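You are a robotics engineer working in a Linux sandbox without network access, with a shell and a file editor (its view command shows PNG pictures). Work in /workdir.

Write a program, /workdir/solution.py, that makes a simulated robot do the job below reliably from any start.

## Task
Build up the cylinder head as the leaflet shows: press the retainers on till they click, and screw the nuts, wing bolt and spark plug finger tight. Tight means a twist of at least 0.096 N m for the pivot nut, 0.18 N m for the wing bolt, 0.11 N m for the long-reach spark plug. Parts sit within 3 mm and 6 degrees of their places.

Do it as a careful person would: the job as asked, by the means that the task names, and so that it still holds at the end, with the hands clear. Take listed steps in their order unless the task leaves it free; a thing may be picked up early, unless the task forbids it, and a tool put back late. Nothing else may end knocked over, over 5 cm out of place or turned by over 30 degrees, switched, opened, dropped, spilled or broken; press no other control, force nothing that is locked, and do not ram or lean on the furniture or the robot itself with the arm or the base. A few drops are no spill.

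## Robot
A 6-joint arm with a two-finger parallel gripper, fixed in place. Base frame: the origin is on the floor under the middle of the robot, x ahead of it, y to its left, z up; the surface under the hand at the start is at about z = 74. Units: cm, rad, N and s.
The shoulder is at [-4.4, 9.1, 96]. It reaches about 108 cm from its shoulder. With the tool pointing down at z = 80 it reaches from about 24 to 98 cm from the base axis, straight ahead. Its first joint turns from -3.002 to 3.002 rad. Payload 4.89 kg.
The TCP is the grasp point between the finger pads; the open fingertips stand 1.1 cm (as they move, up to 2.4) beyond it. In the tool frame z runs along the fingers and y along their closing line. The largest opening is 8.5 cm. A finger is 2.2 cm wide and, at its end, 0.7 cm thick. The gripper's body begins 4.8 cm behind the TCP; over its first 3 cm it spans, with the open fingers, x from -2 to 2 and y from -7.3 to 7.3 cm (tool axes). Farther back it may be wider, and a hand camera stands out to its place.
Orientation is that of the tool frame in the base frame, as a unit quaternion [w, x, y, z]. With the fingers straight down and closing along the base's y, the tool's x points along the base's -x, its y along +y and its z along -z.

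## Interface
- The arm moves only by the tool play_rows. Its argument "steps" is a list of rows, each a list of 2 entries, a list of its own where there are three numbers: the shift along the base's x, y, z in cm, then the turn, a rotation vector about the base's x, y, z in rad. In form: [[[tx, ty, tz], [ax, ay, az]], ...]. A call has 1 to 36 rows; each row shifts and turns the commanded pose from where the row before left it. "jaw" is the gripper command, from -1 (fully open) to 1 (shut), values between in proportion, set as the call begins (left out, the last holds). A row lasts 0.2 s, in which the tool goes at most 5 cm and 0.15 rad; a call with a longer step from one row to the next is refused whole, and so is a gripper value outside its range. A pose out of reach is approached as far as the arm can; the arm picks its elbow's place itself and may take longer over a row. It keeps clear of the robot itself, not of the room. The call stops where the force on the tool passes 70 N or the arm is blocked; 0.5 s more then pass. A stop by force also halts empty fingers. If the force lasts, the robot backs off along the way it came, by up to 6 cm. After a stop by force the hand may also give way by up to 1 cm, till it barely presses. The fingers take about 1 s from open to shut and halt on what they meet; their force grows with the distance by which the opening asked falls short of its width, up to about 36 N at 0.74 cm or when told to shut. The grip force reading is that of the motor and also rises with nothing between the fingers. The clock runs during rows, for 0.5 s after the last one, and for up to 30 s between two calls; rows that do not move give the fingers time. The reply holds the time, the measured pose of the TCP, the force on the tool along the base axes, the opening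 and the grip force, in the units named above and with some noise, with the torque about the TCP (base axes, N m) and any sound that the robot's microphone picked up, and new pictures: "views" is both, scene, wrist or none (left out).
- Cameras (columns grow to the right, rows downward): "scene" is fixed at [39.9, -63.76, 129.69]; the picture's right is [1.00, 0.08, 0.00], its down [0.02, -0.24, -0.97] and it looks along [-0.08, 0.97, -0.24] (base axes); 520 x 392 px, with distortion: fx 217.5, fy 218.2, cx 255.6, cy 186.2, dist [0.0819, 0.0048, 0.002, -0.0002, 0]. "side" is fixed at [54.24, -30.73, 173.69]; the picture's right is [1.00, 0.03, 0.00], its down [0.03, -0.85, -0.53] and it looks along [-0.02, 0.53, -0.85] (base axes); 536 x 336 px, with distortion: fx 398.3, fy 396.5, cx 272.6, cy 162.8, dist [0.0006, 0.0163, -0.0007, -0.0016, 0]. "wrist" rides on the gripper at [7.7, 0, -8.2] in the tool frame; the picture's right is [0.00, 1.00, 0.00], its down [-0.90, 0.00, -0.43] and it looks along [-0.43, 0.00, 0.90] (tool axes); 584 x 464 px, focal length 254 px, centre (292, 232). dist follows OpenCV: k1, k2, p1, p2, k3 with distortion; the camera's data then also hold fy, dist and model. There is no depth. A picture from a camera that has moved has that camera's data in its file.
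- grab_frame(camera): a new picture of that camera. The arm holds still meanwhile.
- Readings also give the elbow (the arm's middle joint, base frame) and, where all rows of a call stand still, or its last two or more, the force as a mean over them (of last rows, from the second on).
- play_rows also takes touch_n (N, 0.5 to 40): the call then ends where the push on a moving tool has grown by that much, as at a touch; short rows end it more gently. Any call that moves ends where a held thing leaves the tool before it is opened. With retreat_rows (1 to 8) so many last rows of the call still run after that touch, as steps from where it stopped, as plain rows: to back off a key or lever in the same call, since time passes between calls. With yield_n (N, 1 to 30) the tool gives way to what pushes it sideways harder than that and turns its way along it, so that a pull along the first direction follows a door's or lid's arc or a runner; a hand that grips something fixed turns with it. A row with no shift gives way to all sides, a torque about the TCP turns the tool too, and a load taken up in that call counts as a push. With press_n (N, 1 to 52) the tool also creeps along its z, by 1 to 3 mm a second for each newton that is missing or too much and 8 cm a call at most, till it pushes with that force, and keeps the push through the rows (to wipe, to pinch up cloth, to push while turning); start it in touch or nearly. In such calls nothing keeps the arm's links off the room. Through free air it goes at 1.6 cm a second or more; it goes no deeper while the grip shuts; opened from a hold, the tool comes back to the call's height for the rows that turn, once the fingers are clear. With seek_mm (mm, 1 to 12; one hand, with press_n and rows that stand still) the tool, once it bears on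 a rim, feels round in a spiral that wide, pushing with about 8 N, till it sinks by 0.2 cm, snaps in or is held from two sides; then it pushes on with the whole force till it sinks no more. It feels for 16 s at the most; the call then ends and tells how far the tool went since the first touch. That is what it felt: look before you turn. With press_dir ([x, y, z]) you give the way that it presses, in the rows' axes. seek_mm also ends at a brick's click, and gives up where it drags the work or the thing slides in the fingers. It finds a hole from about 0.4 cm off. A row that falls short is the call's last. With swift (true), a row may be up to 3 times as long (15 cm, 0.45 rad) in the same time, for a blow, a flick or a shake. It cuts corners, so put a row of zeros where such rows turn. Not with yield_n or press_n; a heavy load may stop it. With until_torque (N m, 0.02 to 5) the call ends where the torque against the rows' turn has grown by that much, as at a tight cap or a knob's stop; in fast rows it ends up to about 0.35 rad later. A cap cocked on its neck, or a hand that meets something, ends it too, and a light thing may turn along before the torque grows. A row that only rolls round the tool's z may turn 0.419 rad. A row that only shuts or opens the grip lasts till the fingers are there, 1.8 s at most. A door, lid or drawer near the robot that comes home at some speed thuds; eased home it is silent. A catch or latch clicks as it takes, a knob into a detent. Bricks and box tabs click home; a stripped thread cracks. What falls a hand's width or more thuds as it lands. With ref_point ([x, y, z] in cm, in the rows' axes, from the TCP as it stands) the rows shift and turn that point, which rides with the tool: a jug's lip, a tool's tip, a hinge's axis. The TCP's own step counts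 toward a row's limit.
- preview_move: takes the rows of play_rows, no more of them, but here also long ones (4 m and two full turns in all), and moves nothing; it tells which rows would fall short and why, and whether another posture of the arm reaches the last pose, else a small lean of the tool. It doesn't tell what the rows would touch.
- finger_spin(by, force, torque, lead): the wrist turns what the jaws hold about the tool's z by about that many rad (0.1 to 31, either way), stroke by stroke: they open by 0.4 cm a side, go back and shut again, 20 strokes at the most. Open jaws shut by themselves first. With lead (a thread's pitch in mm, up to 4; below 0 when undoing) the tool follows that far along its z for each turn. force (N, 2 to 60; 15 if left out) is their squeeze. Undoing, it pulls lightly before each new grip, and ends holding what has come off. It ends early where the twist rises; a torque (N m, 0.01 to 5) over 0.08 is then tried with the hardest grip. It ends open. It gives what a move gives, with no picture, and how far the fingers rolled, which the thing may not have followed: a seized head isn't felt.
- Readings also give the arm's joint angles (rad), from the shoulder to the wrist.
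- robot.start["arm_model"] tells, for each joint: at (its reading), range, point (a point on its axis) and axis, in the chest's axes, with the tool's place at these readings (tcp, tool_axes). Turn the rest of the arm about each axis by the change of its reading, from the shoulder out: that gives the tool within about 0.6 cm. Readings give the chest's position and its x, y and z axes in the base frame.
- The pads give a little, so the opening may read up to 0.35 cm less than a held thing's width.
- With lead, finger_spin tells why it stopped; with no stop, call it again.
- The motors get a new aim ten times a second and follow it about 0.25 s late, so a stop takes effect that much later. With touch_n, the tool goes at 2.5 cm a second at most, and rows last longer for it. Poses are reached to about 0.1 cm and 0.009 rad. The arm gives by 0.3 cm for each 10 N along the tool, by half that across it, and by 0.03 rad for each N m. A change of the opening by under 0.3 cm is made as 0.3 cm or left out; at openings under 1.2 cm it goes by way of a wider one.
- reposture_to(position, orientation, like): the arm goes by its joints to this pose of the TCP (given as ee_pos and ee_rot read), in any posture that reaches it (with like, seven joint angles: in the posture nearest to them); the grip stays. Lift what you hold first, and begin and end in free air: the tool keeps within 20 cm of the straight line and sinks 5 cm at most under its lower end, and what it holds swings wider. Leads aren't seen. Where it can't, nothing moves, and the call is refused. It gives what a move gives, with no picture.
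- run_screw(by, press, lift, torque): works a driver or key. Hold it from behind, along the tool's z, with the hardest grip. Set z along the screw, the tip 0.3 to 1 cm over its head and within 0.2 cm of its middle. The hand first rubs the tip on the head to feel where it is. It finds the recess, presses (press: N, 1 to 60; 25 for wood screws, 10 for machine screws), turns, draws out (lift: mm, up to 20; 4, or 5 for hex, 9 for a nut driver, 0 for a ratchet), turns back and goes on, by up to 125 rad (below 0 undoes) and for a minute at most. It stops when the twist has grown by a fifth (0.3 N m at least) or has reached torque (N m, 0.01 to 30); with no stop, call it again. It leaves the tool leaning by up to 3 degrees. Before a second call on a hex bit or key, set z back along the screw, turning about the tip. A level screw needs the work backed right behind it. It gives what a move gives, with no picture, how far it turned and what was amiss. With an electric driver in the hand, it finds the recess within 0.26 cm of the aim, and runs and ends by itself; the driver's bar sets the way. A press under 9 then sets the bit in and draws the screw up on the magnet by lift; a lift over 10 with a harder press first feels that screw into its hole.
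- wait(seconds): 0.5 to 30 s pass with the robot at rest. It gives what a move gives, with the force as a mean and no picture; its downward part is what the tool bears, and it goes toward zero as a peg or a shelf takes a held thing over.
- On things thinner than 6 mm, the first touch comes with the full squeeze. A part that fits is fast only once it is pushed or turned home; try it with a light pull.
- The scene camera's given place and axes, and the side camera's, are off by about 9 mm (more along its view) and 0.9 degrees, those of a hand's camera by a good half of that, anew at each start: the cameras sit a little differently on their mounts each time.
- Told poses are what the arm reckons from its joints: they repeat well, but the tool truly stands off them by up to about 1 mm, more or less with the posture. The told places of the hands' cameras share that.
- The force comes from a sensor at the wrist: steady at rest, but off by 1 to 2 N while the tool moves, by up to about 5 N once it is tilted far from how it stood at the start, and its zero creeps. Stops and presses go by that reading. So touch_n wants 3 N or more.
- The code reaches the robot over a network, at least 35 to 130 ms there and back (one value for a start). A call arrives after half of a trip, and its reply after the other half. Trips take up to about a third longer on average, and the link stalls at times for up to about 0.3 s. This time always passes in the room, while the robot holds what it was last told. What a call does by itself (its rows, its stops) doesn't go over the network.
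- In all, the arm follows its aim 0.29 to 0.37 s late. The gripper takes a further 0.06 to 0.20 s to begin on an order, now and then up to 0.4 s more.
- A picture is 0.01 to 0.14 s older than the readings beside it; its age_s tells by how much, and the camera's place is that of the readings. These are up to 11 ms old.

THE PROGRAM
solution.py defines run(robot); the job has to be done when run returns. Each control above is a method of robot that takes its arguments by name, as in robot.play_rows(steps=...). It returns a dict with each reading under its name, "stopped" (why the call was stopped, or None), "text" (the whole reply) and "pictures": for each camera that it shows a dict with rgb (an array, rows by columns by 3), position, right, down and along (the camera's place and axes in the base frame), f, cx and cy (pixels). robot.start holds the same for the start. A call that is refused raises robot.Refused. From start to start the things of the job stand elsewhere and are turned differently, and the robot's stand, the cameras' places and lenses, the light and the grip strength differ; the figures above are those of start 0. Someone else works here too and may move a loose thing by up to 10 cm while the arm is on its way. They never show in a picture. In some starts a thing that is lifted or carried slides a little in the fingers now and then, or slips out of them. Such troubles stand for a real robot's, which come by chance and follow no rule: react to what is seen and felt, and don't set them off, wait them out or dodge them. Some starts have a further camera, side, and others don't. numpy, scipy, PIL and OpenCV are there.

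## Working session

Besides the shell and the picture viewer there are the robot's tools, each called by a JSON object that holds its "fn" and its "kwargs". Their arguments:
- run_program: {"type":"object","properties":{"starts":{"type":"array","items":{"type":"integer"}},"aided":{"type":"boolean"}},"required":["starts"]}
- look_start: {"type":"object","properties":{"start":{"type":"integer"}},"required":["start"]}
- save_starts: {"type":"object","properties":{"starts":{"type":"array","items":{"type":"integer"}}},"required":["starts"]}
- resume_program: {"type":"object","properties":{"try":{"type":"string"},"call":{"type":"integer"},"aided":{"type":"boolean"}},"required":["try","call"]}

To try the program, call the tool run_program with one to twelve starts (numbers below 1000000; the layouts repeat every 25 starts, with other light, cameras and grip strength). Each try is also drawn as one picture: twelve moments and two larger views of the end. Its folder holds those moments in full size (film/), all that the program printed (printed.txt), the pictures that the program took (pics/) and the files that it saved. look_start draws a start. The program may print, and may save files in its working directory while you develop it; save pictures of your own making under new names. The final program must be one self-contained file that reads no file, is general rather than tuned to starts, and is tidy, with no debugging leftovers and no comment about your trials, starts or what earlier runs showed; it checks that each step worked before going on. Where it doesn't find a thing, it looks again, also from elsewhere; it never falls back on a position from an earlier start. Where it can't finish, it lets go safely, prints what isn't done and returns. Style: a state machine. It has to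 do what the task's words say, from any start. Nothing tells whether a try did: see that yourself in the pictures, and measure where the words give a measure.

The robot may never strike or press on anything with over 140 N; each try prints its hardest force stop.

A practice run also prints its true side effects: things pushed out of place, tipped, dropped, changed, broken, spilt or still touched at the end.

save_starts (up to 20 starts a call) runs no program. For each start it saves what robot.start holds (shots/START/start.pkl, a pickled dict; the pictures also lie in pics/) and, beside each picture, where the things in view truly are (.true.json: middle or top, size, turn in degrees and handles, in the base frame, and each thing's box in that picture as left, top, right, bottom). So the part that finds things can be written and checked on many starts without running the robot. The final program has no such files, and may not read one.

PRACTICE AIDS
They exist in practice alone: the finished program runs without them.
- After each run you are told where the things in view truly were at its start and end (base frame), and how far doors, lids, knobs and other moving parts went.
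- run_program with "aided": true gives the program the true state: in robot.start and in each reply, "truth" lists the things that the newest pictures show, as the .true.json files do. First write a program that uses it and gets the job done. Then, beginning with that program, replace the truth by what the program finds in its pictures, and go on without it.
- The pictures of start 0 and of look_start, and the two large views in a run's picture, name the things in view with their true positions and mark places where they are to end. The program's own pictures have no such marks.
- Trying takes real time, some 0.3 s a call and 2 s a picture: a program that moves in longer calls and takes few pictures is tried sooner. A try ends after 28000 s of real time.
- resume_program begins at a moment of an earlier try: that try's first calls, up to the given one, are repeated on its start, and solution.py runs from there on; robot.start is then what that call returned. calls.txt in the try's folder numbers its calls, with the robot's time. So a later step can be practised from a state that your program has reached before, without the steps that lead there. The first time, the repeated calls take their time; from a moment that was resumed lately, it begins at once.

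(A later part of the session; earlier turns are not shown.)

```bash
cd /workdir; cat src/40_planner.py
```

```text
# ---------------------------------------------------------------------------------------------
# Planning: clearance, routes, grasps and places
# ---------------------------------------------------------------------------------------------

ARM_RADIUS = 5.5
MIDDLE_REACH = 62.0
TRAVEL_MARGINS = (1.8, 1.0)
CARRY_HEIGHT = 4.3
DETOUR = 16.0
STEEPEST = 2.5
LEAST_ROOM = 0.2
BRUSHING = -0.35
APPROACH = 5.0
HOVER = 1.6
RETREAT = 3.5
LET_GO = 0.1
EASY = 2.5
SHALLOW = 0.35
# How the hand may stand to a part, in degrees. A slant is a lean over a lying part's top end, and
# comes with how awkward it is.
LEANS = (0, 12, -12, 24, -24, 36, -36, 48, 54, 58)
ROLLS = (0, 12, -12, 22, -22, 32, -32)
SLANTS = {45: 0, 38: 0.5, 52: 0.5, 28: 2.6, 16: 3.5}


class Hold:
    """A way to take a part: a point between the pads and the closing line (None: any across its
    axis), both in the part's frame, the width there, how far the fingertips go past the point,
    their least height over the part's underside, the posture from which it is fitted so, and the
    end that the hand has to come from (1: the top, -1: the bottom, 0: either)."""

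    def __init__(self, point, closing, width, depth=1.2, floor=0.15, fits=None, end=0):
        self.point, self.closing = np.array(point, float), closing
        self.width, self.depth, self.floor, self.fits, self.end = width, depth, floor, fits, end


HOLDS = {
    "spring": [Hold((0, 0, 1.8), None, 2.3, 0.75, fits="upright"), Hold((0, 0, 1.2), None, 2.3)],
    "retainer": [Hold((0, 0, 0.7), None, 2.35, 0.45, fits="upright"), Hold((0, 0, 0.6), None, 2.35)],
    "nut": [Hold((0, 0, 0.7), heading(turn * DEG), 1.7, 0.5, fits="upright") for turn in (30, 90, 150)]
           + [Hold((0, 0, z), None, 1.9) for z in (0.85, 0.6)],
    "rod": [Hold((0, 0, 9.7), None, 0.6, 1.0, fits="upright"),
            Hold((0, 0, 8.8), None, 0.6, floor=0.05, fits="lying")]
           + [Hold((0, 0, z), None, 0.6, floor=0.05) for z in (5.25, 7, 3.5, 1.7, 0.4, 10)],
    "rocker": [Hold((0, 0, 0.8), (0, 1, 0), 1.9, 0.55, fits="upright"),
               Hold((0, 0, 0.9), (0, 1, 0), 1.9), Hold((0, 0, 0.9), (0, 0, 1), 0.9),
               Hold((0.05, 0, 0.95), (1, 0, 0), 6.35)],
    "gasket": [Hold((x, 0, 0.2), (1, 0, 0), 0.7, 0.3, -0.1, "upright") for x in (-5.03, 5.03)]
              + [Hold((x, y, 0.14), (0, 1, 0), 0.7, 0.3, -0.1) for x in (0, -3, 3) for y in (-5.45, 5.45)]
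              + [Hold((x, y, 0.14), (1, 0, 0), 0.7, 0.3, -0.1) for x in (-5.03, 5.03) for y in (-3.3, 3.3)],
    "cover": [Hold((0, 0, 7.5), (1, 0, 0), 3.35, 0.65, fits="upright", end=1),
              Hold((0, 0, 7.5), (0, 1, 0), 4.6, 0.65, fits="upright", end=1),
              Hold((0, 0, 7.9), (1, 0, 0), 3.35, 0.4, end=1), Hold((0, 0, 7.9), (0, 1, 0), 4.6, 0.4, end=1)]
             + [Hold((x, y, 1.0), unit(np.array([x, y, 0])), 0.55, 1.0, end=-1)
                for x, y in ((5.1, 0), (-5.1, 0), (0, 5.5), (0, -5.5))],
    "bolt": [Hold((0, 0, 9.3), (1, 0, 0), 3.6, 0.8, fits="upright"),
             Hold((0, 0, 9.15), (1, 0, 0), 3.6, floor=0.1, fits="lying"),
             Hold((0, 0, 5.7), None, 0.6, floor=0.1, fits="lying"),
             Hold((0, 0, 6.4), None, 0.6, floor=0.1), Hold((0, 0, 4.0), None, 0.6, floor=0.1)],
    "plug": [Hold((0, 0, 6.6), None, 1.15, 1.0, fits="upright"), Hold((0, 0, 6.0), None, 1.2, fits="lying"),
             Hold((0, 0, 5.5), None, 1.2), Hold((0, 0, 3.4), None, 2.3), Hold((0, 0, 0.7), None, 1.4),
             Hold((0, 0, 4.05), (0, 0, 1), 8.1)],
}


class Grasp:
    def __init__(self, pose, hold, opening, depth, cost):
        self.pose, self.hold, self.opening, self.depth, self.cost = pose, hold, opening, depth, cost

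    @property
    def release(self):
        """The opening that lets go of the part."""
        return min(self.hold.width + 0.7, MAX_OPENING)

    def centred(self, held):
        """The part's pose in the tool frame once the pads have closed on it."""
        if self.hold.closing is None:
            turn = swing(held[:3, 2], unit(held[:3, 2] * [1, 0, 1]))
        else:
            closing = held[:3, :3] @ self.hold.closing
            turn = swing(closing, np.sign(closing * [0, 1, 0]))
        point = apply(held, self.hold.point)
        return shifted(turned(held, turn, point), point * [0, -1, 0])


class Place:
    """Where a part is put: its pose at rest, the turn about the vertical after which it fits as
    well, and how far above the pose it clears everything, has to find its way in, and may stop."""

    def __init__(self, name, pose, period, clear, entry, slack):
        self.name, self.pose = name, pose
        self.clear, self.entry, self.slack = clear, entry, slack
        self.poses = [turned(pose, yaw * UP, pose[:3, 3]) for yaw in np.arange(0, FULL - 0.01, period)]


def straddles(part, pose, opening):
    """Whether the open hand, coming down to the pose, is clear of the part that it is to take."""
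    balls = hand_balls(opening)
    return all((part.distance(apply(pose, balls[:, :3]) + rise * UP) - balls[:, 3]).min() > -0.12
               for rise in (0, APPROACH / 2, APPROACH))


class Planner:
    def __init__(self, arm, bench):
        self.arm, self.bench = arm, bench
        self.kinematics = arm.kinematics

    def clearance(self, poses, opening, skip=(), load=None):
        """For each tool pose the room round the robot and the points it carries (tool frame);
        far below zero if the arm does not reach it."""
        poses = np.asarray(poses).reshape(-1, 4, 4)
        balls = hand_balls(opening)
        if load is not None:
            balls = np.vstack([balls, np.c_[load, np.zeros(len(load))]])
        fine, _, _, links = self.kinematics.solve(poses)
        room = np.full(len(poses), -99.0)
        if fine.any():
            points = np.concatenate([apply_each(poses[fine], balls[:, :3]), links[fine]], 1)
            radii = np.r_[balls[:, 3], np.full(links.shape[1], ARM_RADIUS)]
            over_table = points[..., 2] - self.bench.table + np.where(radii == 0, 0.6, 0)
            room[fine] = (np.minimum(self.bench.distance(points, skip), over_table) - radii).min(1)
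        return room

    def room(self, poses, opening, skip, offsets, least=LEAST_ROOM):
        """For each tool pose the least room on the way to it, given as (rise, retreat) offsets."""
        room = np.full(len(poses), 99.0)
        for rise, retreat in offsets:
            alive = np.flatnonzero(room > least)
            if not len(alive):
                break
            way = [shifted(poses[k], rise * UP - retreat * poses[k][:3, 2]) for k in alive]
            room[alive] = np.minimum(room[alive], self.clearance(way, opening, skip))
        return room

    def sweep(self, a, b, track, step):
        """Poses from a to b over a track of points, with the wrist rolling the way that it can."""
        _, first, last, _ = self.kinematics.solve([a, b])
        (tilt_a, yaw_a), (tilt_b, yaw_b) = tilt_and_yaw(a), tilt_and_yaw(b)
        natural = (first[1] - first[0]) - (last[1] - last[0])
        turn, tilt = natural + wrap(yaw_b - yaw_a - natural), tilt_b - tilt_a
        points = np.vstack([a[:3, 3], *track, b[:3, 3]])
        lengths = np.r_[0, np.cumsum(np.linalg.norm(np.diff(points, axis=0), axis=1) + 1e-6)]
        count = max(1, lengths[-1] / step, (abs(turn) + np.linalg.norm(tilt)) / 0.1)
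        shares = np.linspace(0, 1, int(np.ceil(count)) + 1)
        points = np.transpose([np.interp(shares * lengths[-1], lengths, axis) for axis in points.T])
        bearings = np.arctan2(points[:, 1], points[:, 0]) - azimuth(points[0])
        yaws = yaw_a + bearings + shares * (turn - bearings[-1])
        return np.array([frame(rot(tilt_a + share * tilt) @ hand(yaw), point)
                         for share, yaw, point in zip(shares, yaws, points)])

    def tracks(self, a, b):
        """Tracks from a to b: straight, bent toward the robot, and round the head from all sides."""
        start, goal = a[:3, 3], b[:3, 3]
        yield []
        for pull in (8, 18):
            yield [end - pull * heading(azimuth(end)) for end in (start, goal)]
        for head in self.bench.all("head"):
            centre = np.r_[head.middle[:2], start[2]]
            first, radius = azimuth(start - centre), np.linalg.norm(start - centre)
            for bearing in azimuth(head.pose[:3, 0]) + np.arange(8) * np.pi / 4:
                yield [centre + (radius + share * (DETOUR - radius)) * heading(first + share * wrap(bearing - first))
                       for share in np.linspace(0.2, 1, 5)]

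    def drawn_in(self, poses):
        """The poses, drawn toward the middle of the arm's range as far as it takes to have them within reach."""
        poses = poses.copy()
        for _ in range(12):
            beyond = ~self.kinematics.solve(poses)[0]
            if not beyond.any():
                break
            spots = poses[beyond, :2, 3]
            poses[beyond, :2, 3] += 0.8 * unit(spots) * np.sign(MIDDLE_REACH - np.hypot(*spots.T))[:, None]
        return poses

    def raised(self, poses, margin, opening, skip, load):
        """The poses, lifted so far that they pass over all things; None if the arm can't do that."""
        blocked = np.arange(len(poses))
        for _ in range(30):
            poses = self.drawn_in(poses)
            room = self.clearance(poses[blocked], opening, skip, load)
            blocked = blocked[room < margin]
            if not len(blocked) or room.min() < -90:
                break
            poses[blocked, 2, 3] += 1.2
        if len(blocked):
            return None
        heights = maximum_filter1d(poses[:, 2, 3], 3) if load is not None else poses[:, 2, 3]
        apart = np.linalg.norm(poses[:, None, :2, 3] - poses[:, :2, 3], axis=2)
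        poses[:, 2, 3] = (heights - STEEPEST * np.maximum(apart - 2, 0)).max(1)
        poses = self.drawn_in(poses)
        return poses if self.clearance(poses, opening, skip, load).min() > margin / 2 else None

    def fall_risk(self, poses, load):
        """How much harm it would do if the load slipped somewhere on the way."""
        points = apply_each(poses, load)
        below = points.mean(1) * [1, 1, 0] + (self.bench.table + 5) * UP
        over_head = self.bench.head.distance(below) < np.ptp(load[:, :2], axis=0).min() / 2 + 1.5
        harm = 1 + 0.15 * (points[..., 2].min(1) - self.bench.table) + 8 * over_head
        return np.linalg.norm(np.diff(poses[:, :3, 3], axis=0), axis=1) @ harm[1:]

    def way_out(self, rise):
        """The pose so far above the arm's, or the nearest one to it that is well within reach."""
        above = shifted(self.arm.pose, rise * UP)
        changes = sorted(itertools.product(range(-15, 30), (0, -0.15, 0.15)), key=lambda k: abs(k[0]) + abs(k[1]))
        poses = [shifted(above @ level(0, 0, 0, turn), -pull * heading(azimuth(above[:3, 3])))
                 for pull, turn in changes]
        return poses[self.kinematics.solve(poses)[0].argmax()]

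    def lifts(self, part, held):
        """Shifts that take up the held part. If it lies askew it may be hooked on something: then
        slanting ones follow, and the one on which it rubs least comes first."""
        def rubbing(shift):
            way = [share * shift for share in np.linspace(0.15, 1, 6)] + [shift + rise * UP for rise in (2, 4, 7)]
            room = self.clearance([shifted(self.arm.pose, step) for step in way], self.arm.width, [part], load)
            return np.clip(LEAST_ROOM - room, 0, 3).sum() + 0.05 * np.hypot(*shift[:2])

        load = apply(held, part.points())
        slanting = [aside * heading(turn * DEG) + rise * UP
                    for aside, rise in ((2, 4), (5, 4), (7, 1.5)) for turn in range(0, 360, 30)]
        return sorted([4 * UP] + (slanting if part.askew else []), key=rubbing)

    def route(self, goal, opening, skip=(), load=None):
        """Rows' poses from where the arm is to the goal. A load is carried low, and beside the head
        for as long as can be."""
        start = self.way_out(0)
        step = 4.0 if load is None else 2.5
        tight = np.minimum(LEAST_ROOM, self.clearance([start, goal], opening, skip, load) - 0.1).clip(-3)
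        for margin in TRAVEL_MARGINS:
            ways = []
            for track in self.tracks(start, goal):
                poses = self.sweep(start, goal, track, step)
                if load is not None:
                    lowest = apply_each(poses, load)[..., 2].min(1)
                    poses[1:-1, 2, 3] += self.bench.table + CARRY_HEIGHT - lowest[1:-1]
                poses = self.raised(poses, margin, opening, skip, load)
                if poses is not None and all(
                        self.clearance(line(end, corner, 1.5), opening, skip, load).min() >= least
                        for end, corner, least in zip((start, goal), poses[[0, -1]], tight)):
                    ways.append(poses)
                    if load is None:
                        break
            if ways:
                way = ways[0] if load is None else min(ways, key=lambda poses: self.fall_risk(poses, load))
                corners = [self.arm.pose, start, *way[:1].repeat(1 + (way[0, 2, 3] > start[2, 3]), 0), *way[1:]]
                corners += [way[-1], goal] if not np.allclose(way[-1], goal, atol=0.01) else []
                return [pose for a, b in zip(corners, corners[1:]) for pose in line(a, b, step + 0.5, 0.145)]
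        raise NoWay("there is no free way for the arm")

    def viewpoint(self, point, yaw):
        """A tool pose with the camera at the point or as near to it as there is room, else the present one."""
        changes = itertools.product(range(-30, 49, 3), (0, 3, 7, 12), (0, 30, -30, 70, -70))
        for pull, rise, turn in sorted(changes, key=lambda k: max(k[0], -3 * k[0]) + k[1] + abs(k[2]) / 6):
            rotation = hand(yaw + turn * DEG)
            origin = point - rotation @ CAMERA_PLACE
            pose = frame(rotation, origin + rise * UP - pull * heading(azimuth(origin)))
            if self.clearance([pose], MAX_OPENING)[0] > 2.5:
                return pose
        return self.arm.pose

    def upright_hand(self, tips, facing, opening):
        """A tool pose with the fingertips straight down at a point and their closing line across a
        direction, whichever way round suits the wrist."""
        poses = [frame(hand(azimuth(side * facing)), tips + fingertip(opening) * UP) for side in (1, -1)]
        return poses[abs(self.kinematics.solve(poses)[2]).argmin()]

    def grasp_pose(self, part, hold, rotation, opening, deepest):
        """The tool pose that has the hold's point between the pads, as deep as is allowed. A point
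        that lies low is taken by the lower corners of a leaning hand's pads."""
        point = apply(part.pose, hold.point)
        across, closing, along = rotation.T
        sine, cosine = abs(across[2]), -along[2]
        floor = max(part.bottom + hold.floor, self.bench.table + min(hold.floor, 0.05))
        height = point[2] - floor - (opening / 2 + PAD_THICKNESS) * abs(closing[2])
        inset = PAD_HALF_WIDTH - 0.6 * min(sine / 0.7, 1) * (part.kind in SHAFTS)
        depth = min(deepest, (height - inset * sine) / cosine)
        if depth < 0.2 and sine > 0.1:
            depth = min(0.2, height / (sine + cosine))
            inset = min(inset, (height - depth * cosine) / sine)
        if depth < 0.13 or hold.end and hold.end * along @ part.pose[:3, 2] > -0.35:
            return None
        sideways = (PAD_HALF_WIDTH - inset) * np.sign(across[2])
        return frame(rotation, point + sideways * across - (fingertip(hold.width) - depth) * along)

    def hand_angles(self, part, hold, direct):
        """Yaws, leans and rolls of a hand that closes the way the hold asks, and how awkward each is."""
        axis = part.pose[:3, 2]
        closing = np.zeros(3) if hold.closing is None else part.pose[:3, :3] @ hold.closing
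        if direct and part.on_its_side:
            return [(azimuth(axis) + np.pi * behind, (-slant if behind else slant) * DEG, 0, awkward + behind)
                    for slant, awkward in SLANTS.items() for behind in (0, 1) if abs(closing[2]) < 0.12]
        if hold.closing is not None:
            slope = np.arcsin(0.999 * closing[2]) if abs(closing[2]) > 0.15 else 0.0
            ways = [(azimuth(closing) - side * 90 * DEG, side * slope) for side in (-1, 1)]
        elif abs(axis[2]) < 0.95:
            ways = [(azimuth(axis) + turn, roll * DEG) for turn in (0, np.pi) for roll in ROLLS]
        else:
            ways = [(yaw * DEG, 0.0) for yaw in range(0, 360, 15)]
        return [(yaw, lean * DEG, roll, (abs(lean) + 2 * abs(roll) / DEG) / 15)
                for yaw, roll in ways for lean in ((0,) if direct else LEANS) if abs(roll) < 50 * DEG]

    def grasp_options(self, part, direct, spares):
        """All grasps that suit the part's shape, whatever stands round it, but for those that failed twice."""
        posture = "lying" if part.on_its_side else "upright" if part.upright else "upset"
        for rank, hold in enumerate(HOLDS[part.kind]):
            if direct and hold.fits != posture:
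                continue
            depths = {hold.depth, min(hold.depth, SHALLOW)} if part.askew else {hold.depth}
            for (*angles, awkward), spare, deepest in itertools.product(
                    self.hand_angles(part, hold, direct), spares, depths):
                opening = min(hold.width + spare, MAX_OPENING)
                pose = self.grasp_pose(part, hold, hand(*angles), opening, deepest)
                if pose is None or hold.end >= 0 and not straddles(part, pose, opening):
                    continue
                failures = sum(len(line(pose, failed, 0.5)) < 3 for failed in part.failed_grasps)
                if failures < 2:
                    depth = fingertip(hold.width) - apply(inverse(pose) @ part.pose, hold.point)[2]
                    awkward += EASY * part.askew if direct else 0.2 * rank + 15 * max(0, 0.3 - depth)
                    awkward += (hold.fits not in (posture, None)) + (spare < 1) + (deepest < hold.depth)
                    yield Grasp(pose, hold, opening, depth, awkward + 3 * failures)

    def grasps(self, part, direct, least=LEAST_ROOM):
        """The grasps that have room, best first. A direct one lets the part be fitted from it."""
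        options = list(self.grasp_options(part, direct, (1.6, 0.8) if least > 0 else (0.55,)))
        skip = [part] + (self.bench.all("stand") if part.kind == "gasket" else [])
        found = []
        for opening in {grasp.opening for grasp in options}:
            group = [grasp for grasp in options if grasp.opening == opening]
            poses = [grasp.pose for grasp in group]
            room = self.room(poses, opening, skip, [(0, 0), (1.5, 0), (3, 0), (APPROACH, 0)], least)
            for grasp, spare, roll in zip(group, room, self.kinematics.solve(poses)[2]):
                if spare > least:
                    grasp.cost += 4 * max(0, 0.7 - spare)
                    found.append((grasp.cost + 0.15 * abs(roll - self.arm.roll), grasp))
        return [grasp for _, grasp in sorted(found, key=lambda entry: entry[0])]

    def easy_grasps(self, part):
        return [grasp for grasp in self.grasps(part, True)[:12] if grasp.cost < EASY]

    def placements(self, part, grasp, held, place, least=LEAST_ROOM):
        """The poses of the part in the place that leave the hand room, the best first."""
        tools = [pose @ inverse(held) for pose in place.poses]
        way = [(0, 0), (0, RETREAT / 2), (0, RETREAT), (place.clear / 2, 0), (place.clear + HOVER, 0)]
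        room = self.room(tools, grasp.release, [part], way, least)
        cost = 4 * np.maximum(0, 0.8 - room) + 0.3 * abs(self.kinematics.solve(tools)[2])
        return [place.poses[k] for k in np.argsort(cost) if room[k] > least]

    def fits(self, part, grasp, held, place):
        """Whether the hand can put the part into the place from above."""
        return place.pose[2, :3] @ held[2, :3] < -0.15 and bool(self.placements(part, grasp, held, place))

    def choose(self, part, grasps, places):
        """The first of the places that one of the grasps can bring the part to, and that grasp."""
        for place in places:
            for grasp in grasps:
                if self.fits(part, grasp, inverse(grasp.pose) @ part.pose, place):
                    return grasp, place
        return None

    def free_spots(self, radius, near, skip=()):
        """Points on the table, in easy reach and among the things on it, with room round them."""
        grid = apply(self.bench.head.pose, [(x, y, 0) for x in range(-30, 16, 2) for y in range(-46, 25, 2)])
        grid = grid[[cv2.pointPolygonTest(self.bench.area, tuple(point[:2]), True) > 1 for point in grid]]
        grid[:, 2] = self.bench.table
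        room = self.bench.distance(grid + 0.5 * UP, skip, radius + 8) - radius
        strain = abs(np.hypot(*grid.T[:2]) - MIDDLE_REACH).clip(12)
        cost = np.linalg.norm(grid - near, axis=1) - 4 * room + 2 * strain
        spots = []
        for k in np.argsort(cost + 100 * (room < 2)):
            if room[k] > 0.3 and all(np.linalg.norm(grid[k] - spot) > 6 for spot in spots):
                spots.append(grid[k])
        return spots[:5]

    def rests(self, part, righting=True):
        """Places on the table for the part: as it lies, or a quarter turn nearer to upright. The thin
        gasket is always laid flat, and let go higher so that leaning fingers have room."""
        if part.kind == "gasket":
            rests = [level(0, 0, 0.7) @ (FLIPPED if part.upside_down else STANDING)]
        elif part.kind in SHAFTS:
            rolls = [np.sign(part.roll) * 90 * DEG] * (part.kind == "bolt") + [part.roll]
            rests = [lying(part.kind, roll) for roll in rolls]
        elif part.upside_down:
            rolls = (90, 270) if part.kind == "rocker" else (0, 90, 180, 270)
            rests = [lying(part.kind, roll * DEG) for roll in rolls] if righting else [overturned(part.kind)]
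        else:
            rests = [lying(part.kind, part.roll) if part.on_its_side and not righting else STANDING]
        spots, points = self.free_spots(0.75 * part.shape.radius, part.middle, [part]), part.points()
        for spot, turn, rest in itertools.product(spots, range(0, 360, 30), rests):
            centred = shifted(rest, -apply(rest, part.shape.middle) * [1, 1, 0])
            pose = level(*(spot + LET_GO * UP), azimuth(self.bench.head.pose[:3, 0]) + turn * DEG) @ centred
            if self.bench.distance(apply(pose, points), [part]).min() > 0.6:
                yield Place("table", pose, FULL, 2.0, 0.6, 1.0)

    def choose_rest(self, part, grasps, goals, righting=True, tries=None):
        """A grasp and a place on the table from where the part can be brought to one of the goals,
        if need be by way of further such places."""
        former, tries = (part.pose, part.askew), tries or itertools.count()
        for place in self.rests(part, righting) if grasps else ():
            found = self.choose(part, grasps, [place])
            if found:
                part.pose, part.askew = shifted(place.pose, -LET_GO * UP), False
                if part.upright or part.kind in SHAFTS:
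                    handy = self.choose(part, self.easy_grasps(part), goals)
                else:
                    handy = self.choose_rest(part, self.grasps(part, False), goals, tries=tries)
                part.pose, part.askew = former
                if handy or next(tries) > 130:
                    return handy and found
        return None
```

```bash
cd /workdir; cat src/58_eyes.py
```

```text
# Turns about its own axis, in degrees, after which a thing looks much the same.
TWINS = {"head": (90, 180, 270), "rack": (180,), "cover": (90,), "gasket": (90,), "rocker": (180,),
         "nut": (20, 40), "bolt": (30, 60, 90, 120, 150), "plug": (30,)}
# The least merit of a true find.
MERITS = {"head": 0.45, "rack": 0.45, "leaflet": 0.4, "cover": 0.35, "gasket": 0.25, "spring": 0.15,
          "retainer": 0.25, "nut": 0.12, "rocker": 0.22, "rod": 0.25, "bolt": 0.22, "plug": 0.2}


def resting(thing, spread):
    """The doubt about a thing that stands or lies on something."""
    axis = thing.pose[:3, 2]
    if thing.askew:
        return Doubt(thing.pose, thing.middle, [spread] * 3, [min(0.25, 1.5 * spread / thing.shape.radius)] * 3)
    if thing.kind == "leaflet":
        return Doubt(thing.pose, thing.pose[:3, 3], (2 * spread, 2 * spread, 0.2), (0, 0.03, 0.1 * spread),
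                     rot(azimuth(axis) * UP))
    if thing.kind in SHAFTS and not thing.on_its_side:
        return Doubt(thing.pose, thing.pose[:3, 3], (0.05, 0.05, 0.1), (0.025, 0.025, 0.15 * (thing.kind != "rod")))
    yaw = min(0.15, 1.2 * spread / thing.shape.radius)
    if thing.on_its_side:
        return Doubt(thing.pose, thing.middle, (spread, spread, 0.2), (0.15, 0.06, yaw), rot(azimuth(axis) * UP))
    return Doubt(thing.pose, thing.middle, (spread, spread, 0.04),
                 (0, 0, 0 if thing.kind in ("spring", "retainer") else yaw))


def lying_flat(thing, table):
    """The doubt about a thing on its side, if nothing but the table is under it."""
    axes = rot(azimuth(thing.pose[:3, 2]) * UP)
    pose = frame(axes, table * UP) @ lying(thing.kind, thing.roll)
    pose = shifted(pose, (thing.middle - apply(pose, thing.shape.middle)) * [1, 1, 0])
    return Doubt(pose, apply(pose, thing.shape.middle), (0.1, 0.1, 0.02), (0.05, 0.001, 0.02), axes)


class Eyes:
    """Takes pictures with the wrist camera and finds things in them."""

    def __init__(self, arm, bench):
        self.arm, self.bench = arm, bench
        self.camera = Camera()

    def snap(self):
        picture = self.arm.picture()
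        return View(self.camera, picture, self.arm.pose, self.arm.width)

    def best_views(self, thing, views, count=5):
        """The nearest views that show most of the thing."""
        def distance(view):
            return np.linalg.norm(view.pose[:3, 3] - thing.middle)

        views = sorted((view for view in views if view.inside(view.project(thing.middle), 0)), key=distance)
        seen = outlines(thing, views[:2 * count], self.bench.things)
        seen.sort(key=lambda outline: distance(outline.view) / outline.share)
        return [outline.view for outline in seen[:count]]

    def settle(self, thing, views, spread, twins=False):
        """Fits a thing at rest, if asked also turned to its look-alike poses. Gives its likeness."""
        starts = [thing.pose]
        if twins:
            starts += [thing.pose @ level(0, 0, 0, turn * DEG) for turn in TWINS.get(thing.kind, ())]
            if thing.kind in ("bolt", "plug") and not thing.upright:
                starts += [turned(pose, np.pi * UP, thing.middle) for pose in starts]
        results = []
        for thing.pose in starts:
            results.append((fit(thing, views, self.bench.things, resting(thing, spread)), thing.pose))
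        best, pose = max(results, key=lambda result: result[0])
        thing.pose = pose
        if twins and thing.on_its_side and thing.kind in SHAFTS and not thing.askew:
            flat = fit(thing, views, self.bench.things, lying_flat(thing, self.bench.table))
            if flat < 0.8 * best:
                thing.pose = pose
        return best

    def home_in(self, thing, views, twins=False):
        """Fits a thing whose pose is only roughly known; a large one that lies askew takes several rounds."""
        for spread in (1.2, 0.8, 0.5) if thing.askew and thing.shape.radius > 6 else ():
            self.settle(thing, views, spread)
        return self.settle(thing, views, 0.28, twins)

    def merit(self, thing, views):
        """How sure it is that the thing stands there, by its edges and its colour. Steel may glare
        and mirrors what it lies on, so colour counts for less if that is not the table."""
        seen = outlines(thing, views, self.bench.things)
        if len(seen) < 2 or max(outline.share for outline in seen) < 0.3:
            return 0.0
        merit = likeness(seen, thing.pose[None])[0]
        if thing.kind != "head":
            spread = np.array([0.16, 0.16, 1.2 if TINTS[thing.kind] is STEEL else 0.6]) * (2.5 if thing.askew else 1)
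            merit *= np.exp(-0.5 * (((tint(thing, seen) - TINTS[thing.kind]) / spread) ** 2).sum())
        return merit

    def find(self, kinds, views, centre, half, cell, fallen=False):
        """Searches a square of the table for one thing for each entry of kinds, and adds those that
        it finds to the bench. Gives them."""
        if not kinds:
            return []
        chart = Chart(views, self.bench.table, centre, half, cell, self.bench.things)
        candidates = []
        for kind in sorted(set(kinds)):
            for rest, period in RESTS[kind][:None if fallen else 1]:
                for pose in chart.search(kind, rest, period, 3 + 3 * kinds.count(kind)):
                    thing = Thing(kind, pose)
                    close = self.best_views(thing, views)
                    self.settle(thing, close, 1.2 * cell)
                    candidates.append((self.merit(thing, close) / MERITS[kind], thing, close))
        wanted, found = list(kinds), []
        for merit, thing, close in sorted(candidates, key=lambda entry: -entry[0] * entry[1].shape.radius ** 0.5):
            if merit > 1 and thing.kind in wanted and (thing.kind == "leaflet" or self.bench.admits(thing)):
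                self.settle(thing, close, cell, twins=True)
                wanted.remove(thing.kind)
                found.append(thing)
                self.bench.things.append(thing)
        return found

    def find_askew(self, kind, traces, centre):
        """Adds to the bench a thing that has fallen near the point and may lie anyhow, on anything."""
        candidates = []
        for pose in poses_filling(kind, traces, self.bench, centre, 24):
            thing = Thing(kind, pose, askew=True)
            close = self.best_views(thing, [trace.view for trace in traces])
            self.home_in(thing, close)
            candidates.append((self.merit(thing, close) * self.bench.admits(thing), thing))
        merit, thing = max(candidates, key=lambda entry: entry[0], default=(0, None))
        if merit > 0.22:
            self.bench.things.append(thing)

    def identify(self, part, views):
        """Tries every way in which a part may lie about where it seems to be, and takes the one that
        explains most of the edges. Gives its likeness."""
        bench, kind, radius = self.bench, part.kind, part.shape.radius
        traces = silhouettes(kind, views)
        starts = [(part.pose, part.askew), (part.pose, True)]
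        if kind == "gasket":
            starts += [(pose, True) for pose in poses_filling(kind, traces, bench, part.middle, 8)]
        for ground in {bench.table, part.bottom if part.bottom > bench.table + 0.3 else bench.table}:
            chart = Chart(views, ground, part.middle, 2 * radius + 3, 0.08 + 0.02 * radius)
            starts += [(pose, askew) for rest, period in RESTS[kind]
                       for pose in chart.search(kind, rest, period, 2, 1.5 + 0.15 * radius)
                       for askew in {ground > bench.table, kind in SHAFTS or ground > bench.table}]
        results = [(0, 0, *starts[0])]
        for part.pose, part.askew in starts:
            score = self.home_in(part, views, twins=True) * filled(part, traces, bench.things) - 0.05 * part.askew
            seen = outlines(part, views, bench.things)
            if len(seen) > 1 and bench.admits(part):
                evidence = (score - 0.22) * sum(outline.weights.sum() for outline in seen)
                results.append((evidence, score, part.pose, part.askew))
        _, score, part.pose, part.askew = max(results, key=lambda result: result[0])
        if kind in REVERSIBLE and part.pose[2, 2] < 0:
            part.pose = turned(part.pose, np.pi * part.pose[:3, 0], apply(part.pose, part.shape.middle * UP))
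        if part.pose[2, 2] > np.cos(5 * DEG):
            part.askew = False
            if kind not in SHAFTS:
                part.pose = turned(part.pose, swing(part.pose[:3, 2], UP), part.middle)
        elif bench.room_round(part) < 0.15:
            part.askew = True
        return score

    def review(self, views):
        """Takes off the bench the loose things that the views no longer show."""
        for thing in [thing for thing in self.bench.things if thing.kind in (*NAMES, "rack") and not thing.fitted]:
            close = self.best_views(thing, views)
            if len(close) > 1 and self.settle(thing, close, 0.2) < 0.2:
                self.bench.things.remove(thing)

    def find_at(self, thing, views):
        """Adds the thing to the bench if the views show it about where its pose is."""
        close = self.best_views(thing, views)
        self.settle(thing, close, 0.2, twins=True)
        if self.merit(thing, close) > MERITS[thing.kind]:
            self.bench.things.append(thing)

    def confirm(self, thing, views):
        """Fits a thing to close views. Tells whether the newest of them shows it there."""
        self.settle(thing, views, 0.25, twins=True)
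        return likeness(outlines(thing, views[-1:], self.bench.things), thing.pose[None])[0] > 0.2

    def misses(self, thing, views):
        """Whether one of the views that should show much of the thing does not show it."""
        return any(outline.share > 0.4 and likeness([outline], thing.pose[None])[0] < 0.25
                   for outline in outlines(thing, views, self.bench.things))

    def in_hand(self, part, held, hold, shaken):
        """The pose of the held part in the tool frame, as a picture shows it now. It is taken to
        have slid or swivelled in the fingers only if it fits clearly better so. The pads set a
        part straight between them, but not the bolt by the tips of its wings."""
        view = self.snap()
        start, axes = view.tool @ held, view.tool[:3, :3]
        point = apply(start, hold.point)
        cocked = 0.03 if part.kind == "bolt" and hold.closing is not None else 0.007
        doubts = [(0.0, Doubt(start, point, (0.07, 0.04, 0.07), (cocked, 0.008, cocked), axes))]
        for way in {tuple(np.round(way, 1)) for way in (axes[:, 2], -UP)}:
            way = unit(np.array(way))
            doubts += [(0.06, Doubt(shifted(start, slide * way), point + slide * way, (0.08, 0.04, 0.2),
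                                    (cocked, 0.02, cocked), rot(swing(axes[:, 2], way)) @ axes))
                       for slide in (-0.5, 0.4, 0.9)]
        if shaken or part.kind != "rod":
            doubts.append((0.1, Doubt(start, point, (0.3, 0.04, 0.3), (cocked, 0.08, cocked), axes)))
        seen, results = Thing(part.kind, start), []
        for handicap, doubt in doubts:
            results.append((fit(seen, [view], [], doubt, 800) - handicap, seen.pose))
        return inverse(view.tool) @ max(results, key=lambda result: result[0])[1]

    def inspect(self, part, views, starts):
        """Fits a part that has been put on, from each of some poses; it is taken to stand higher than the
        first only if it fits clearly better so. Gives its likeness, or 0 if what is there has another colour."""
        yaw = 0.15 if part.kind in ("nut", "bolt", "plug") else 0.05 * (part.kind in TWINS)
        part.pose, results = starts[0], []
        if filled(part, silhouettes(part.kind, views), self.bench.things) < 0.86:
            return 0.0
        for part.pose in starts:
            doubt = Doubt(part.pose, part.middle, (0.15, 0.15, 0.2), (0.02, 0.02, yaw))
            results.append((fit(part, views, self.bench.things, doubt), part.pose))
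        best, part.pose = max(results, key=lambda result: result[0] - 0.1 * abs(result[1][2, 3] - starts[0][2, 3]))
        hue = tint(part, outlines(part, views, self.bench.things)) - TINTS[part.kind]
        return best * (np.hypot(*hue[:2]) < 0.3)

    def raise_bench(self, rise):
        """Corrects the height of all that was seen, and the camera's place along the tool."""
        self.camera.offset[:3] -= rise * self.camera.mount[2, :3]
        self.bench.table += rise
        for thing in self.bench.things:
            thing.pose = shifted(thing.pose, rise * UP)
```

```bash
cd /workdir; sed -n 1,360p src/60_job.py
```

```text
# ---------------------------------------------------------------------------------------------
# The job
# ---------------------------------------------------------------------------------------------

TABLE_GUESS = 74.0
ANY_WAY = 15 * DEG
STROKE_END = 2.7
# Where a part is tried, along the fingers' closing line and across it, till it finds its way in.
PROBES = [(0, 0), (0, 0.16), (0, -0.16), (0.14, 0), (-0.14, 0), (0, 0.33), (0, -0.33),
          (0.16, 0.2), (-0.16, -0.2), (0.16, -0.2), (-0.16, 0.2), (0, 0.5), (0, -0.5)]
MOST_SETBACKS = 16


class Step:
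    """A part and its place on the head. Its foot clears everything at 'clear', has to find its way
    in at 'entry', comes to rest at 'rests' (or up to 'slack' higher) and is home at 'ends'."""

    def __init__(self, kind, at, clear, entry, rests, slack, ends, period=ANY_WAY):
        self.kind, self.at, self.period = kind, at, period
        self.clear, self.entry, self.rests, self.slack, self.ends = clear, entry, rests, slack, ends


STEPS = (
    [Step("spring", (VALVE_X, y), STUD_TOP, 13.5, 10.03, 2.0, 10.03) for y in SIDES]
    + [Step("retainer", (VALVE_X, y), STUD_TOP, 13.5, 12.2, 0.7, 12.13) for y in SIDES]
    + [Step("rod", (SOCKET_X, y), STUD_TOP, 10.6, 3.45, 3.0, 3.45) for y in SIDES]
    + [Step("rocker", (0, y), STUD_TOP, STUD_TOP, 13.6, 1.2, 13.6, FULL) for y in SIDES]
    + [Step("nut", (0, y), STUD_TOP, STUD_TOP, 15.65, 0.5, 15.0) for y in SIDES]
    + [Step("gasket", (0, 0), 16.3, 11.0, 10.9, 0.5, 10.03, np.pi),
       Step("cover", (0, 0), 16.3, 10.9, 10.3, 0.28, 10.3, np.pi),
       Step("bolt", (0, 0), 18.4, 18.4, 11.4, 0.4, 10.75),
       Step("plug", PLUG_HOLE, 8.5, 8.5, 7.15, 0.6, 6.55)])
LARGE = ("head", "rack", "cover", "gasket")


class Wrench:
    """How the fingers turn a threaded part: their tips' height over the table, the part's width
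    there, their opening between strokes, the turn of a stroke, the most strokes, the twist to end
    at, the turn after which they fit the part again, their tilt, and how far they follow the part
    down per stroke."""

    def __init__(self, tips, width, opening, stroke, strokes, twist, period=ANY_WAY, tilt=0.0, sink=0.0):
        self.tips, self.width, self.opening = tips, width, opening
        self.stroke, self.strokes, self.twist = stroke, strokes, twist
        self.period, self.tilt, self.sink = period, tilt, sink


# The plug is run down by its insulator and tightened by its hexagon, which is close to the cover.
WRENCHES = {
    "nut": [Wrench(15.3, 1.7, 2.8, 300 * DEG, 13, 0.22, 60 * DEG)],
    "bolt": [Wrench(19.62, 0.4, 4.6, 180 * DEG, 19, 0.34, np.pi, sink=0.06)],
    "plug": [Wrench(12.75, 1.1, 2.1, 305 * DEG, 7, 0.07),
             Wrench(9.5, 2.1, 3.2, 56 * DEG, 6, 0.25, tilt=12 * DEG)],
}
FASTENED = ("retainer", *WRENCHES)

# Where the camera looks down from, in the head's frame, and how the hand is turned there.
SURVEY_HEIGHT = 30.0
INSPECTION_HEIGHT = 26.0
OVERVIEW_HEIGHT = 44.0
ALL_ROUND = (-135, -45, 45, 135)
SURVEY_SPOTS = ([(x, y, 0) for x, row in ((-25, (15, -15, -40)), (-5, (-40, -15, 15)), (12, (15, -15, -40)))
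                 for y in row]
                + [(10, -50, 90), (10, -28, 90), (10, -8, 90), (10, 18, -90),
                   (-15, 18, -90), (-15, -8, -90), (-15, -28, -90), (-15, -48, 90)])
HEAD_SPOTS = [(-14, -2, 0), (0, 14, -90), (13, 3, -135), (13, -7, 135), (0, -19, 90)]
OUTER_SPOTS = [(-45, 25, 0), (-45, -15, 0), (-45, -55, 0), (-10, -68, 45), (-10, 42, -45)]
WORK_AREA = ((-3, -15, 0), 52)


class State(enum.Enum):
    ORIENT = enum.auto()
    SURVEY = enum.auto()
    CHOOSE = enum.auto()
    SEARCH = enum.auto()
    EXAMINE = enum.auto()
    LOOK = enum.auto()
    ALIGN = enum.auto()
    NUDGE = enum.auto()
    FETCH = enum.auto()
    PUT = enum.auto()
    FASTEN = enum.auto()
    CHECK = enum.auto()
    RECOVER = enum.auto()
    SET_DOWN = enum.auto()
    FINISH = enum.auto()


class Job:
    """The state machine. Each state is the method of its name, and gives the next state."""

    def __init__(self, robot):
        self.arm = Arm(robot)
        self.bench = Bench(TABLE_GUESS)
        self.planner = Planner(self.arm, self.bench)
        self.eyes = Eyes(self.arm, self.bench)
        self.steps = list(STEPS)
        self.views, self.bench_record, self.head_record = [], [], []
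        self.part = self.grasp = self.place = self.held = self.lost = None
        self.setback, self.jolted = None, False
        self.setbacks = self.fumbles = self.times_fast = self.nudges = 0
        self.resume = State.ORIENT

    def run(self):
        """Goes from state to state. A fit or a plan that breaks down on odd data counts as a setback, too."""
        state = State.ORIENT
        while state is not State.FINISH:
            try:
                state = getattr(self, state.name.lower())()
            except (Setback, ValueError, LookupError) as setback:
                self.report(setback)
                state = State.RECOVER if self.setbacks < MOST_SETBACKS + 3 else State.FINISH
        self.finish()

    def report(self, setback):
        print(f"Setback: {setback}.")
        self.setback, self.setbacks = setback, self.setbacks + 1

    # ----- Moving and looking -----

    def travel(self, goal, opening=MAX_OPENING):
        self.arm.play(self.planner.route(goal, opening), rest=1, jaw=self.arm.jaw(opening))

    def carry(self, goal):
        load = apply(self.held, self.part.points())
        self.arm.play(self.planner.route(goal, self.arm.width, [self.part], load), rest=1)

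    def look_from(self, pose, opening=MAX_OPENING):
        self.travel(pose, opening)
        return self.eyes.snap()

    def look_from_all(self, poses):
        """Views from those of the poses that there is a way to."""
        views = []
        for pose in poses:
            with contextlib.suppress(NoWay):
                views.append(self.look_from(pose))
        if not views:
            raise Setback("there is no room to look from")
        return views

    def over(self, part):
        """The point from where the camera sees a part well."""
        return np.r_[part.middle[:2], part.top + 15 + 0.8 * part.shape.radius]

    def tour(self, origin, spots):
        """Views from over those of the spots that the camera can get to."""
        yaw = azimuth(origin[:3, 0])
        return self.look_from_all(
            self.planner.viewpoint(apply(origin, (x, y, SURVEY_HEIGHT)), yaw + turn * DEG) for x, y, turn in spots)

    def look_round(self, point, rolls):
        """Views with the hand straight over a point and the camera on several sides of it."""
        straight = self.arm.kinematics.solve([frame(hand(0), point)])[2][0]
        rolls = sorted(rolls, reverse=self.arm.roll > 0)
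        return self.look_from_all(frame(hand(straight - roll * DEG), point) for roll in rolls)

    def circle(self, point, aside):
        """Views with the camera on several sides of a point, looking in."""
        yaws = azimuth(point) + np.array(sorted(ALL_ROUND, reverse=self.arm.roll < 0)) * DEG
        return self.look_from_all(self.planner.viewpoint(point - aside * heading(yaw), yaw) for yaw in yaws)

    def record(self, views):
        """The views, each with the things as they stand in it."""
        stock = [Thing(thing.kind, thing.pose) for thing in self.bench.things]
        return [(view, stock) for view in views]

    def missing(self):
        """The kinds of the things that the job needs and whose places are not known."""
        needed = collections.Counter([step.kind for step in STEPS] + ["head", "rack"])
        return list((needed - collections.Counter(thing.kind for thing in self.bench.things)).elements())

    def take_stock(self, kinds, views, centre, half, fallen=True):
        """Adds to the bench those things of the kinds that the views show."""
        bench, eyes = self.bench, self.eyes
        eyes.find([kind for kind in kinds if kind in LARGE], views, centre, half, 0.35, fallen)
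        if bench.all("gasket") and not bench.all("stand"):
            bench.things.append(Thing("stand", shifted(bench.all("gasket")[0].pose, -STAND_HEIGHT * UP)))
        for kind in SHAFTS:
            for place in self.rack_holes(kind):
                if kind in kinds and kind in self.missing():
                    eyes.find_at(Thing(kind, place.pose), views)
        small = [kind for kind in self.missing() if kind in kinds and kind not in LARGE]
        eyes.find(small, views, centre, half, 0.18, fallen)

    def sight_head(self, centre, half):
        """Clears the bench, and tells whether the views so far show the head."""
        self.bench.things = []
        self.bench.table = calibrate(self.eyes.camera, self.views) or TABLE_GUESS
        return bool(self.eyes.find(["head"], self.views, centre, half, 0.4))

    def feel_table(self):
        """Touches the table lightly, as pictures leave its height open by a centimetre or so.
        Two spots have to agree, for something may have been put down on one of them."""
        rises = []
        for spot in self.planner.free_spots(2.0, self.arm.pose[:3, 3]):
            touching = frame(hand(azimuth(spot)), spot + fingertip(1.0) * UP)
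            self.travel(shifted(touching, 7 * UP), 1.0)
            if self.arm.feel(shifted(touching, (min(rises, default=2.2) + 0.8) * UP), 0.4):
                self.arm.slide(APPROACH * UP)
                continue
            if self.arm.feel(shifted(touching, -3 * UP)):
                rises.append(self.arm.pose[2, 3] - touching[2, 3])
            self.arm.slide(APPROACH * UP)
            lowest = sorted(rises)[:2]
            if len(lowest) == 2 and lowest[1] - lowest[0] < 0.2:
                self.eyes.raise_bench(np.mean(lowest))
                return
        raise Setback("the table is not where the pictures show it")

    # ----- Places -----

    def seat(self):
        """The place of the present step's part."""
        step = self.steps[0]
        pose = self.bench.head.pose @ level(*step.at, step.rests)
        if step.kind == "bolt":
            pose[:2, 3] = apply(self.bench.all("cover")[0].pose, (0, 0, 8))[:2]
        return Place("seat", pose, step.period, step.clear - step.rests, step.entry - step.rests, step.slack)

    def rack_holes(self, kind):
        """The rack's free holes for a part of that kind."""
        foot = 1.1 if kind == "plug" else 0.0
        poses = [rack.pose @ level(*at, foot) for rack in self.bench.all("rack") for at in RACK_HOLES.get(kind, ())]
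        return [Place("rack", pose, ANY_WAY, 3 - foot, 3 - foot, 0.8) for pose in poses
                if all(gap(pose, other.pose) > 0.6 or not other.upright for other in self.bench.all(kind))]

    def plan(self):
        """Chooses a grasp, and where to bring the part with it: to its seat if that can be done,
        else into the rack or to a spot on the table from where it can."""
        planner, part = self.planner, self.part
        goals = [self.seat()] + ([] if part.upright else self.rack_holes(part.kind))
        found = planner.choose(part, planner.easy_grasps(part), goals)
        for least in (LEAST_ROOM, BRUSHING):
            grasps = [] if found else planner.grasps(part, False, least)
            found = (found or planner.choose_rest(part, grasps[:4], goals) or planner.choose_rest(part, grasps, goals)
                     or planner.choose(part, planner.grasps(part, True, least), goals)
                     or planner.choose_rest(part, grasps, goals, righting=False))
        if found is None:
            raise Setback(f"the {NAMES[part.kind]} cannot be taken where it is")
        self.grasp, self.place = found

    # ----- States -----

    def orient(self):
        """Looks over the bench from high up till it has found the head and the leaflet behind it."""
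        arm, bench, eyes = self.arm, self.bench, self.eyes
        first, height = azimuth(arm.pose[:3, 3]), max(arm.pose[2, 3], TABLE_GUESS + 38)
        further = sorted(np.arange(-60, 61, 30) * DEG, key=lambda bearing: abs(bearing - first))
        self.views = [eyes.snap()]
        for bearing in [first] + further[1:]:
            side = -DEG if bearing > 0 else DEG
            self.views += [self.look_from(frame(hand(bearing + side * yaw),
                                                radius * heading(bearing + side * aside) + height * UP))
                           for radius, aside, yaw in ((55, 0, 0), (70, 10, 60))]
            if not self.sight_head(65 * heading(bearing), 50):
                continue
            self.views += self.circle(np.r_[bench.head.middle[:2], height + 8], 12)
            centre = bench.head.middle
            if self.sight_head(centre, 25) and eyes.find(["leaflet"], self.views, centre, 60, 0.7):
                head, leaflet = bench.things
                if min(np.dot([leaflet.pose[:3, 0], unit(leaflet.middle - centre)], head.pose[:3, 0])) > 0.3:
                    return State.SURVEY
        raise Setback("the cylinder head was not found")

    def survey(self):
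        """Looks at the whole work area, learns how the camera sits, and finds all things."""
        bench, eyes = self.bench, self.eyes
        head, leaflet = bench.things
        views = self.tour(head.pose, SURVEY_SPOTS)
        close = self.look_round(apply(head.pose, (0, 0, STUD_TOP + 6)), ALL_ROUND)
        table = calibrate(eyes.camera, self.views + views + close) or bench.table
        leaflet.pose, bench.table = shifted(leaflet.pose, (table - bench.table) * UP), table
        eyes.settle(leaflet, eyes.best_views(leaflet, self.views + views), 1.0)
        self.views, bench.things = [], [leaflet]
        self.take_stock(self.missing(), views + close, apply(head.pose, WORK_AREA[0]), WORK_AREA[1], False)
        if not bench.all("head"):
            raise Setback("the cylinder head was not found")
        eyes.settle(bench.head, close, 0.1)
        bench.outline_area()
        self.feel_table()
        self.bench_record = self.record(views)
        self.head_record = self.record(self.look_round(apply(head.pose, INSPECTION_HEIGHT * UP), ALL_ROUND))
        self.resume, self.setbacks = State.CHOOSE, 0
        return State.SEARCH if self.missing() else State.CHOOSE

    def choose(self):
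        """Takes the nearest part for the leaflet's next step."""
        self.resume = State.CHOOSE
        if not self.steps or self.setbacks >= MOST_SETBACKS:
            return State.FINISH
        parts = self.bench.loose(self.steps[0].kind)
        if not parts or self.lost is not None:
            return State.SEARCH
        if self.part not in parts:
            self.part = min(parts, key=lambda part: gap(part.pose, self.bench.head.pose))
        return State.LOOK

    def search(self):
        """Looks over the work area for what is missing. A lost part may lie on anything, so for it
        earlier pictures are taken again to see what has changed; cover and gasket show by their hue."""
        bench, eyes, kind = self.bench, self.eyes, self.steps[0].kind
        centre, half = apply(bench.head.pose, WORK_AREA[0]), WORK_AREA[1]
        spot, record, self.resume = self.lost, self.bench_record + self.head_record, State.CHOOSE
        if spot is None:
            spots = SURVEY_SPOTS + HEAD_SPOTS + OUTER_SPOTS * (self.setbacks > 1)
            views = self.tour(bench.head.pose @ level(*(3 * heading(2.4 * self.setbacks))), spots)
            half += 18 * (self.setbacks > 1)
        else:
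            views = self.look_from_all(before.tool for before, _ in record
                                       if self.planner.clearance([before.tool], MAX_OPENING)[0] > 1)
        eyes.review(views)
        known, self.lost = bench.all(kind), None
        if spot is not None:
            self.take_stock([other for other in self.missing() if other != kind], views, centre, half)
        if spot is not None and kind != "cover":
            changes = [Change(*min(record, key=lambda entry: abs(entry[0].tool - view.tool).sum()), view, bench)
                       for view in views]
            eyes.find_askew(kind, changes, spot)
        self.take_stock(self.missing(), views, centre, half)
        if kind in HUE_RANGES and not bench.loose(kind):
            point = bench.head.middle if spot is None else spot
            views = self.circle(np.r_[point[:2], bench.table + OVERVIEW_HEIGHT], 16)
            eyes.find_askew(kind, silhouettes(kind, views), point)
        found = [thing for thing in bench.all(kind) if thing not in known]
        if found:
            self.part = found[0]
            return State.EXAMINE
        if spot is None and not bench.loose(kind):
            raise Setback(f"the {NAMES[kind]} was not found")
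        return State.CHOOSE if spot is None else State.SEARCH

    def examine(self):
        """Looks at a part from all round to see how it lies."""
        part, point = self.part, self.part.middle
        self.resume = State.CHOOSE
        if part.upright and part.kind in SHAFTS and not part.askew:
            return State.LOOK
        views = self.circle(self.over(part), 7)
        if self.eyes.identify(part, views) < 0.28:
            self.bench.mirages.append(point)
            return self.lose(point)
        self.views = views
        return State.FETCH

    def lose(self, point):
        """Gives up the part's place. Till it is found the hand keeps well above the head, where it may lie."""
        bench, part = self.bench, self.part
        bench.things.remove(part)
        if np.hypot(*(point - bench.head.middle)[:2]) < 12 + part.shape.radius:
            cover = Shape([prism(oblong(6, 6.5), 0, STUD_TOP + 1.3 * part.shape.radius)])
            bench.unseen, self.jolted = [Thing("unseen", bench.head.pose, cover)], True
        self.report(Setback(f"the {NAMES[part.kind]} is not where it was"))
        self.part, self.held, self.lost = None, None, point
        return State.SEARCH if self.setbacks < MOST_SETBACKS else State.FINISH

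    def look(self):
        """Looks from above whether the part is still where it was, and so is the cover, which stands
```

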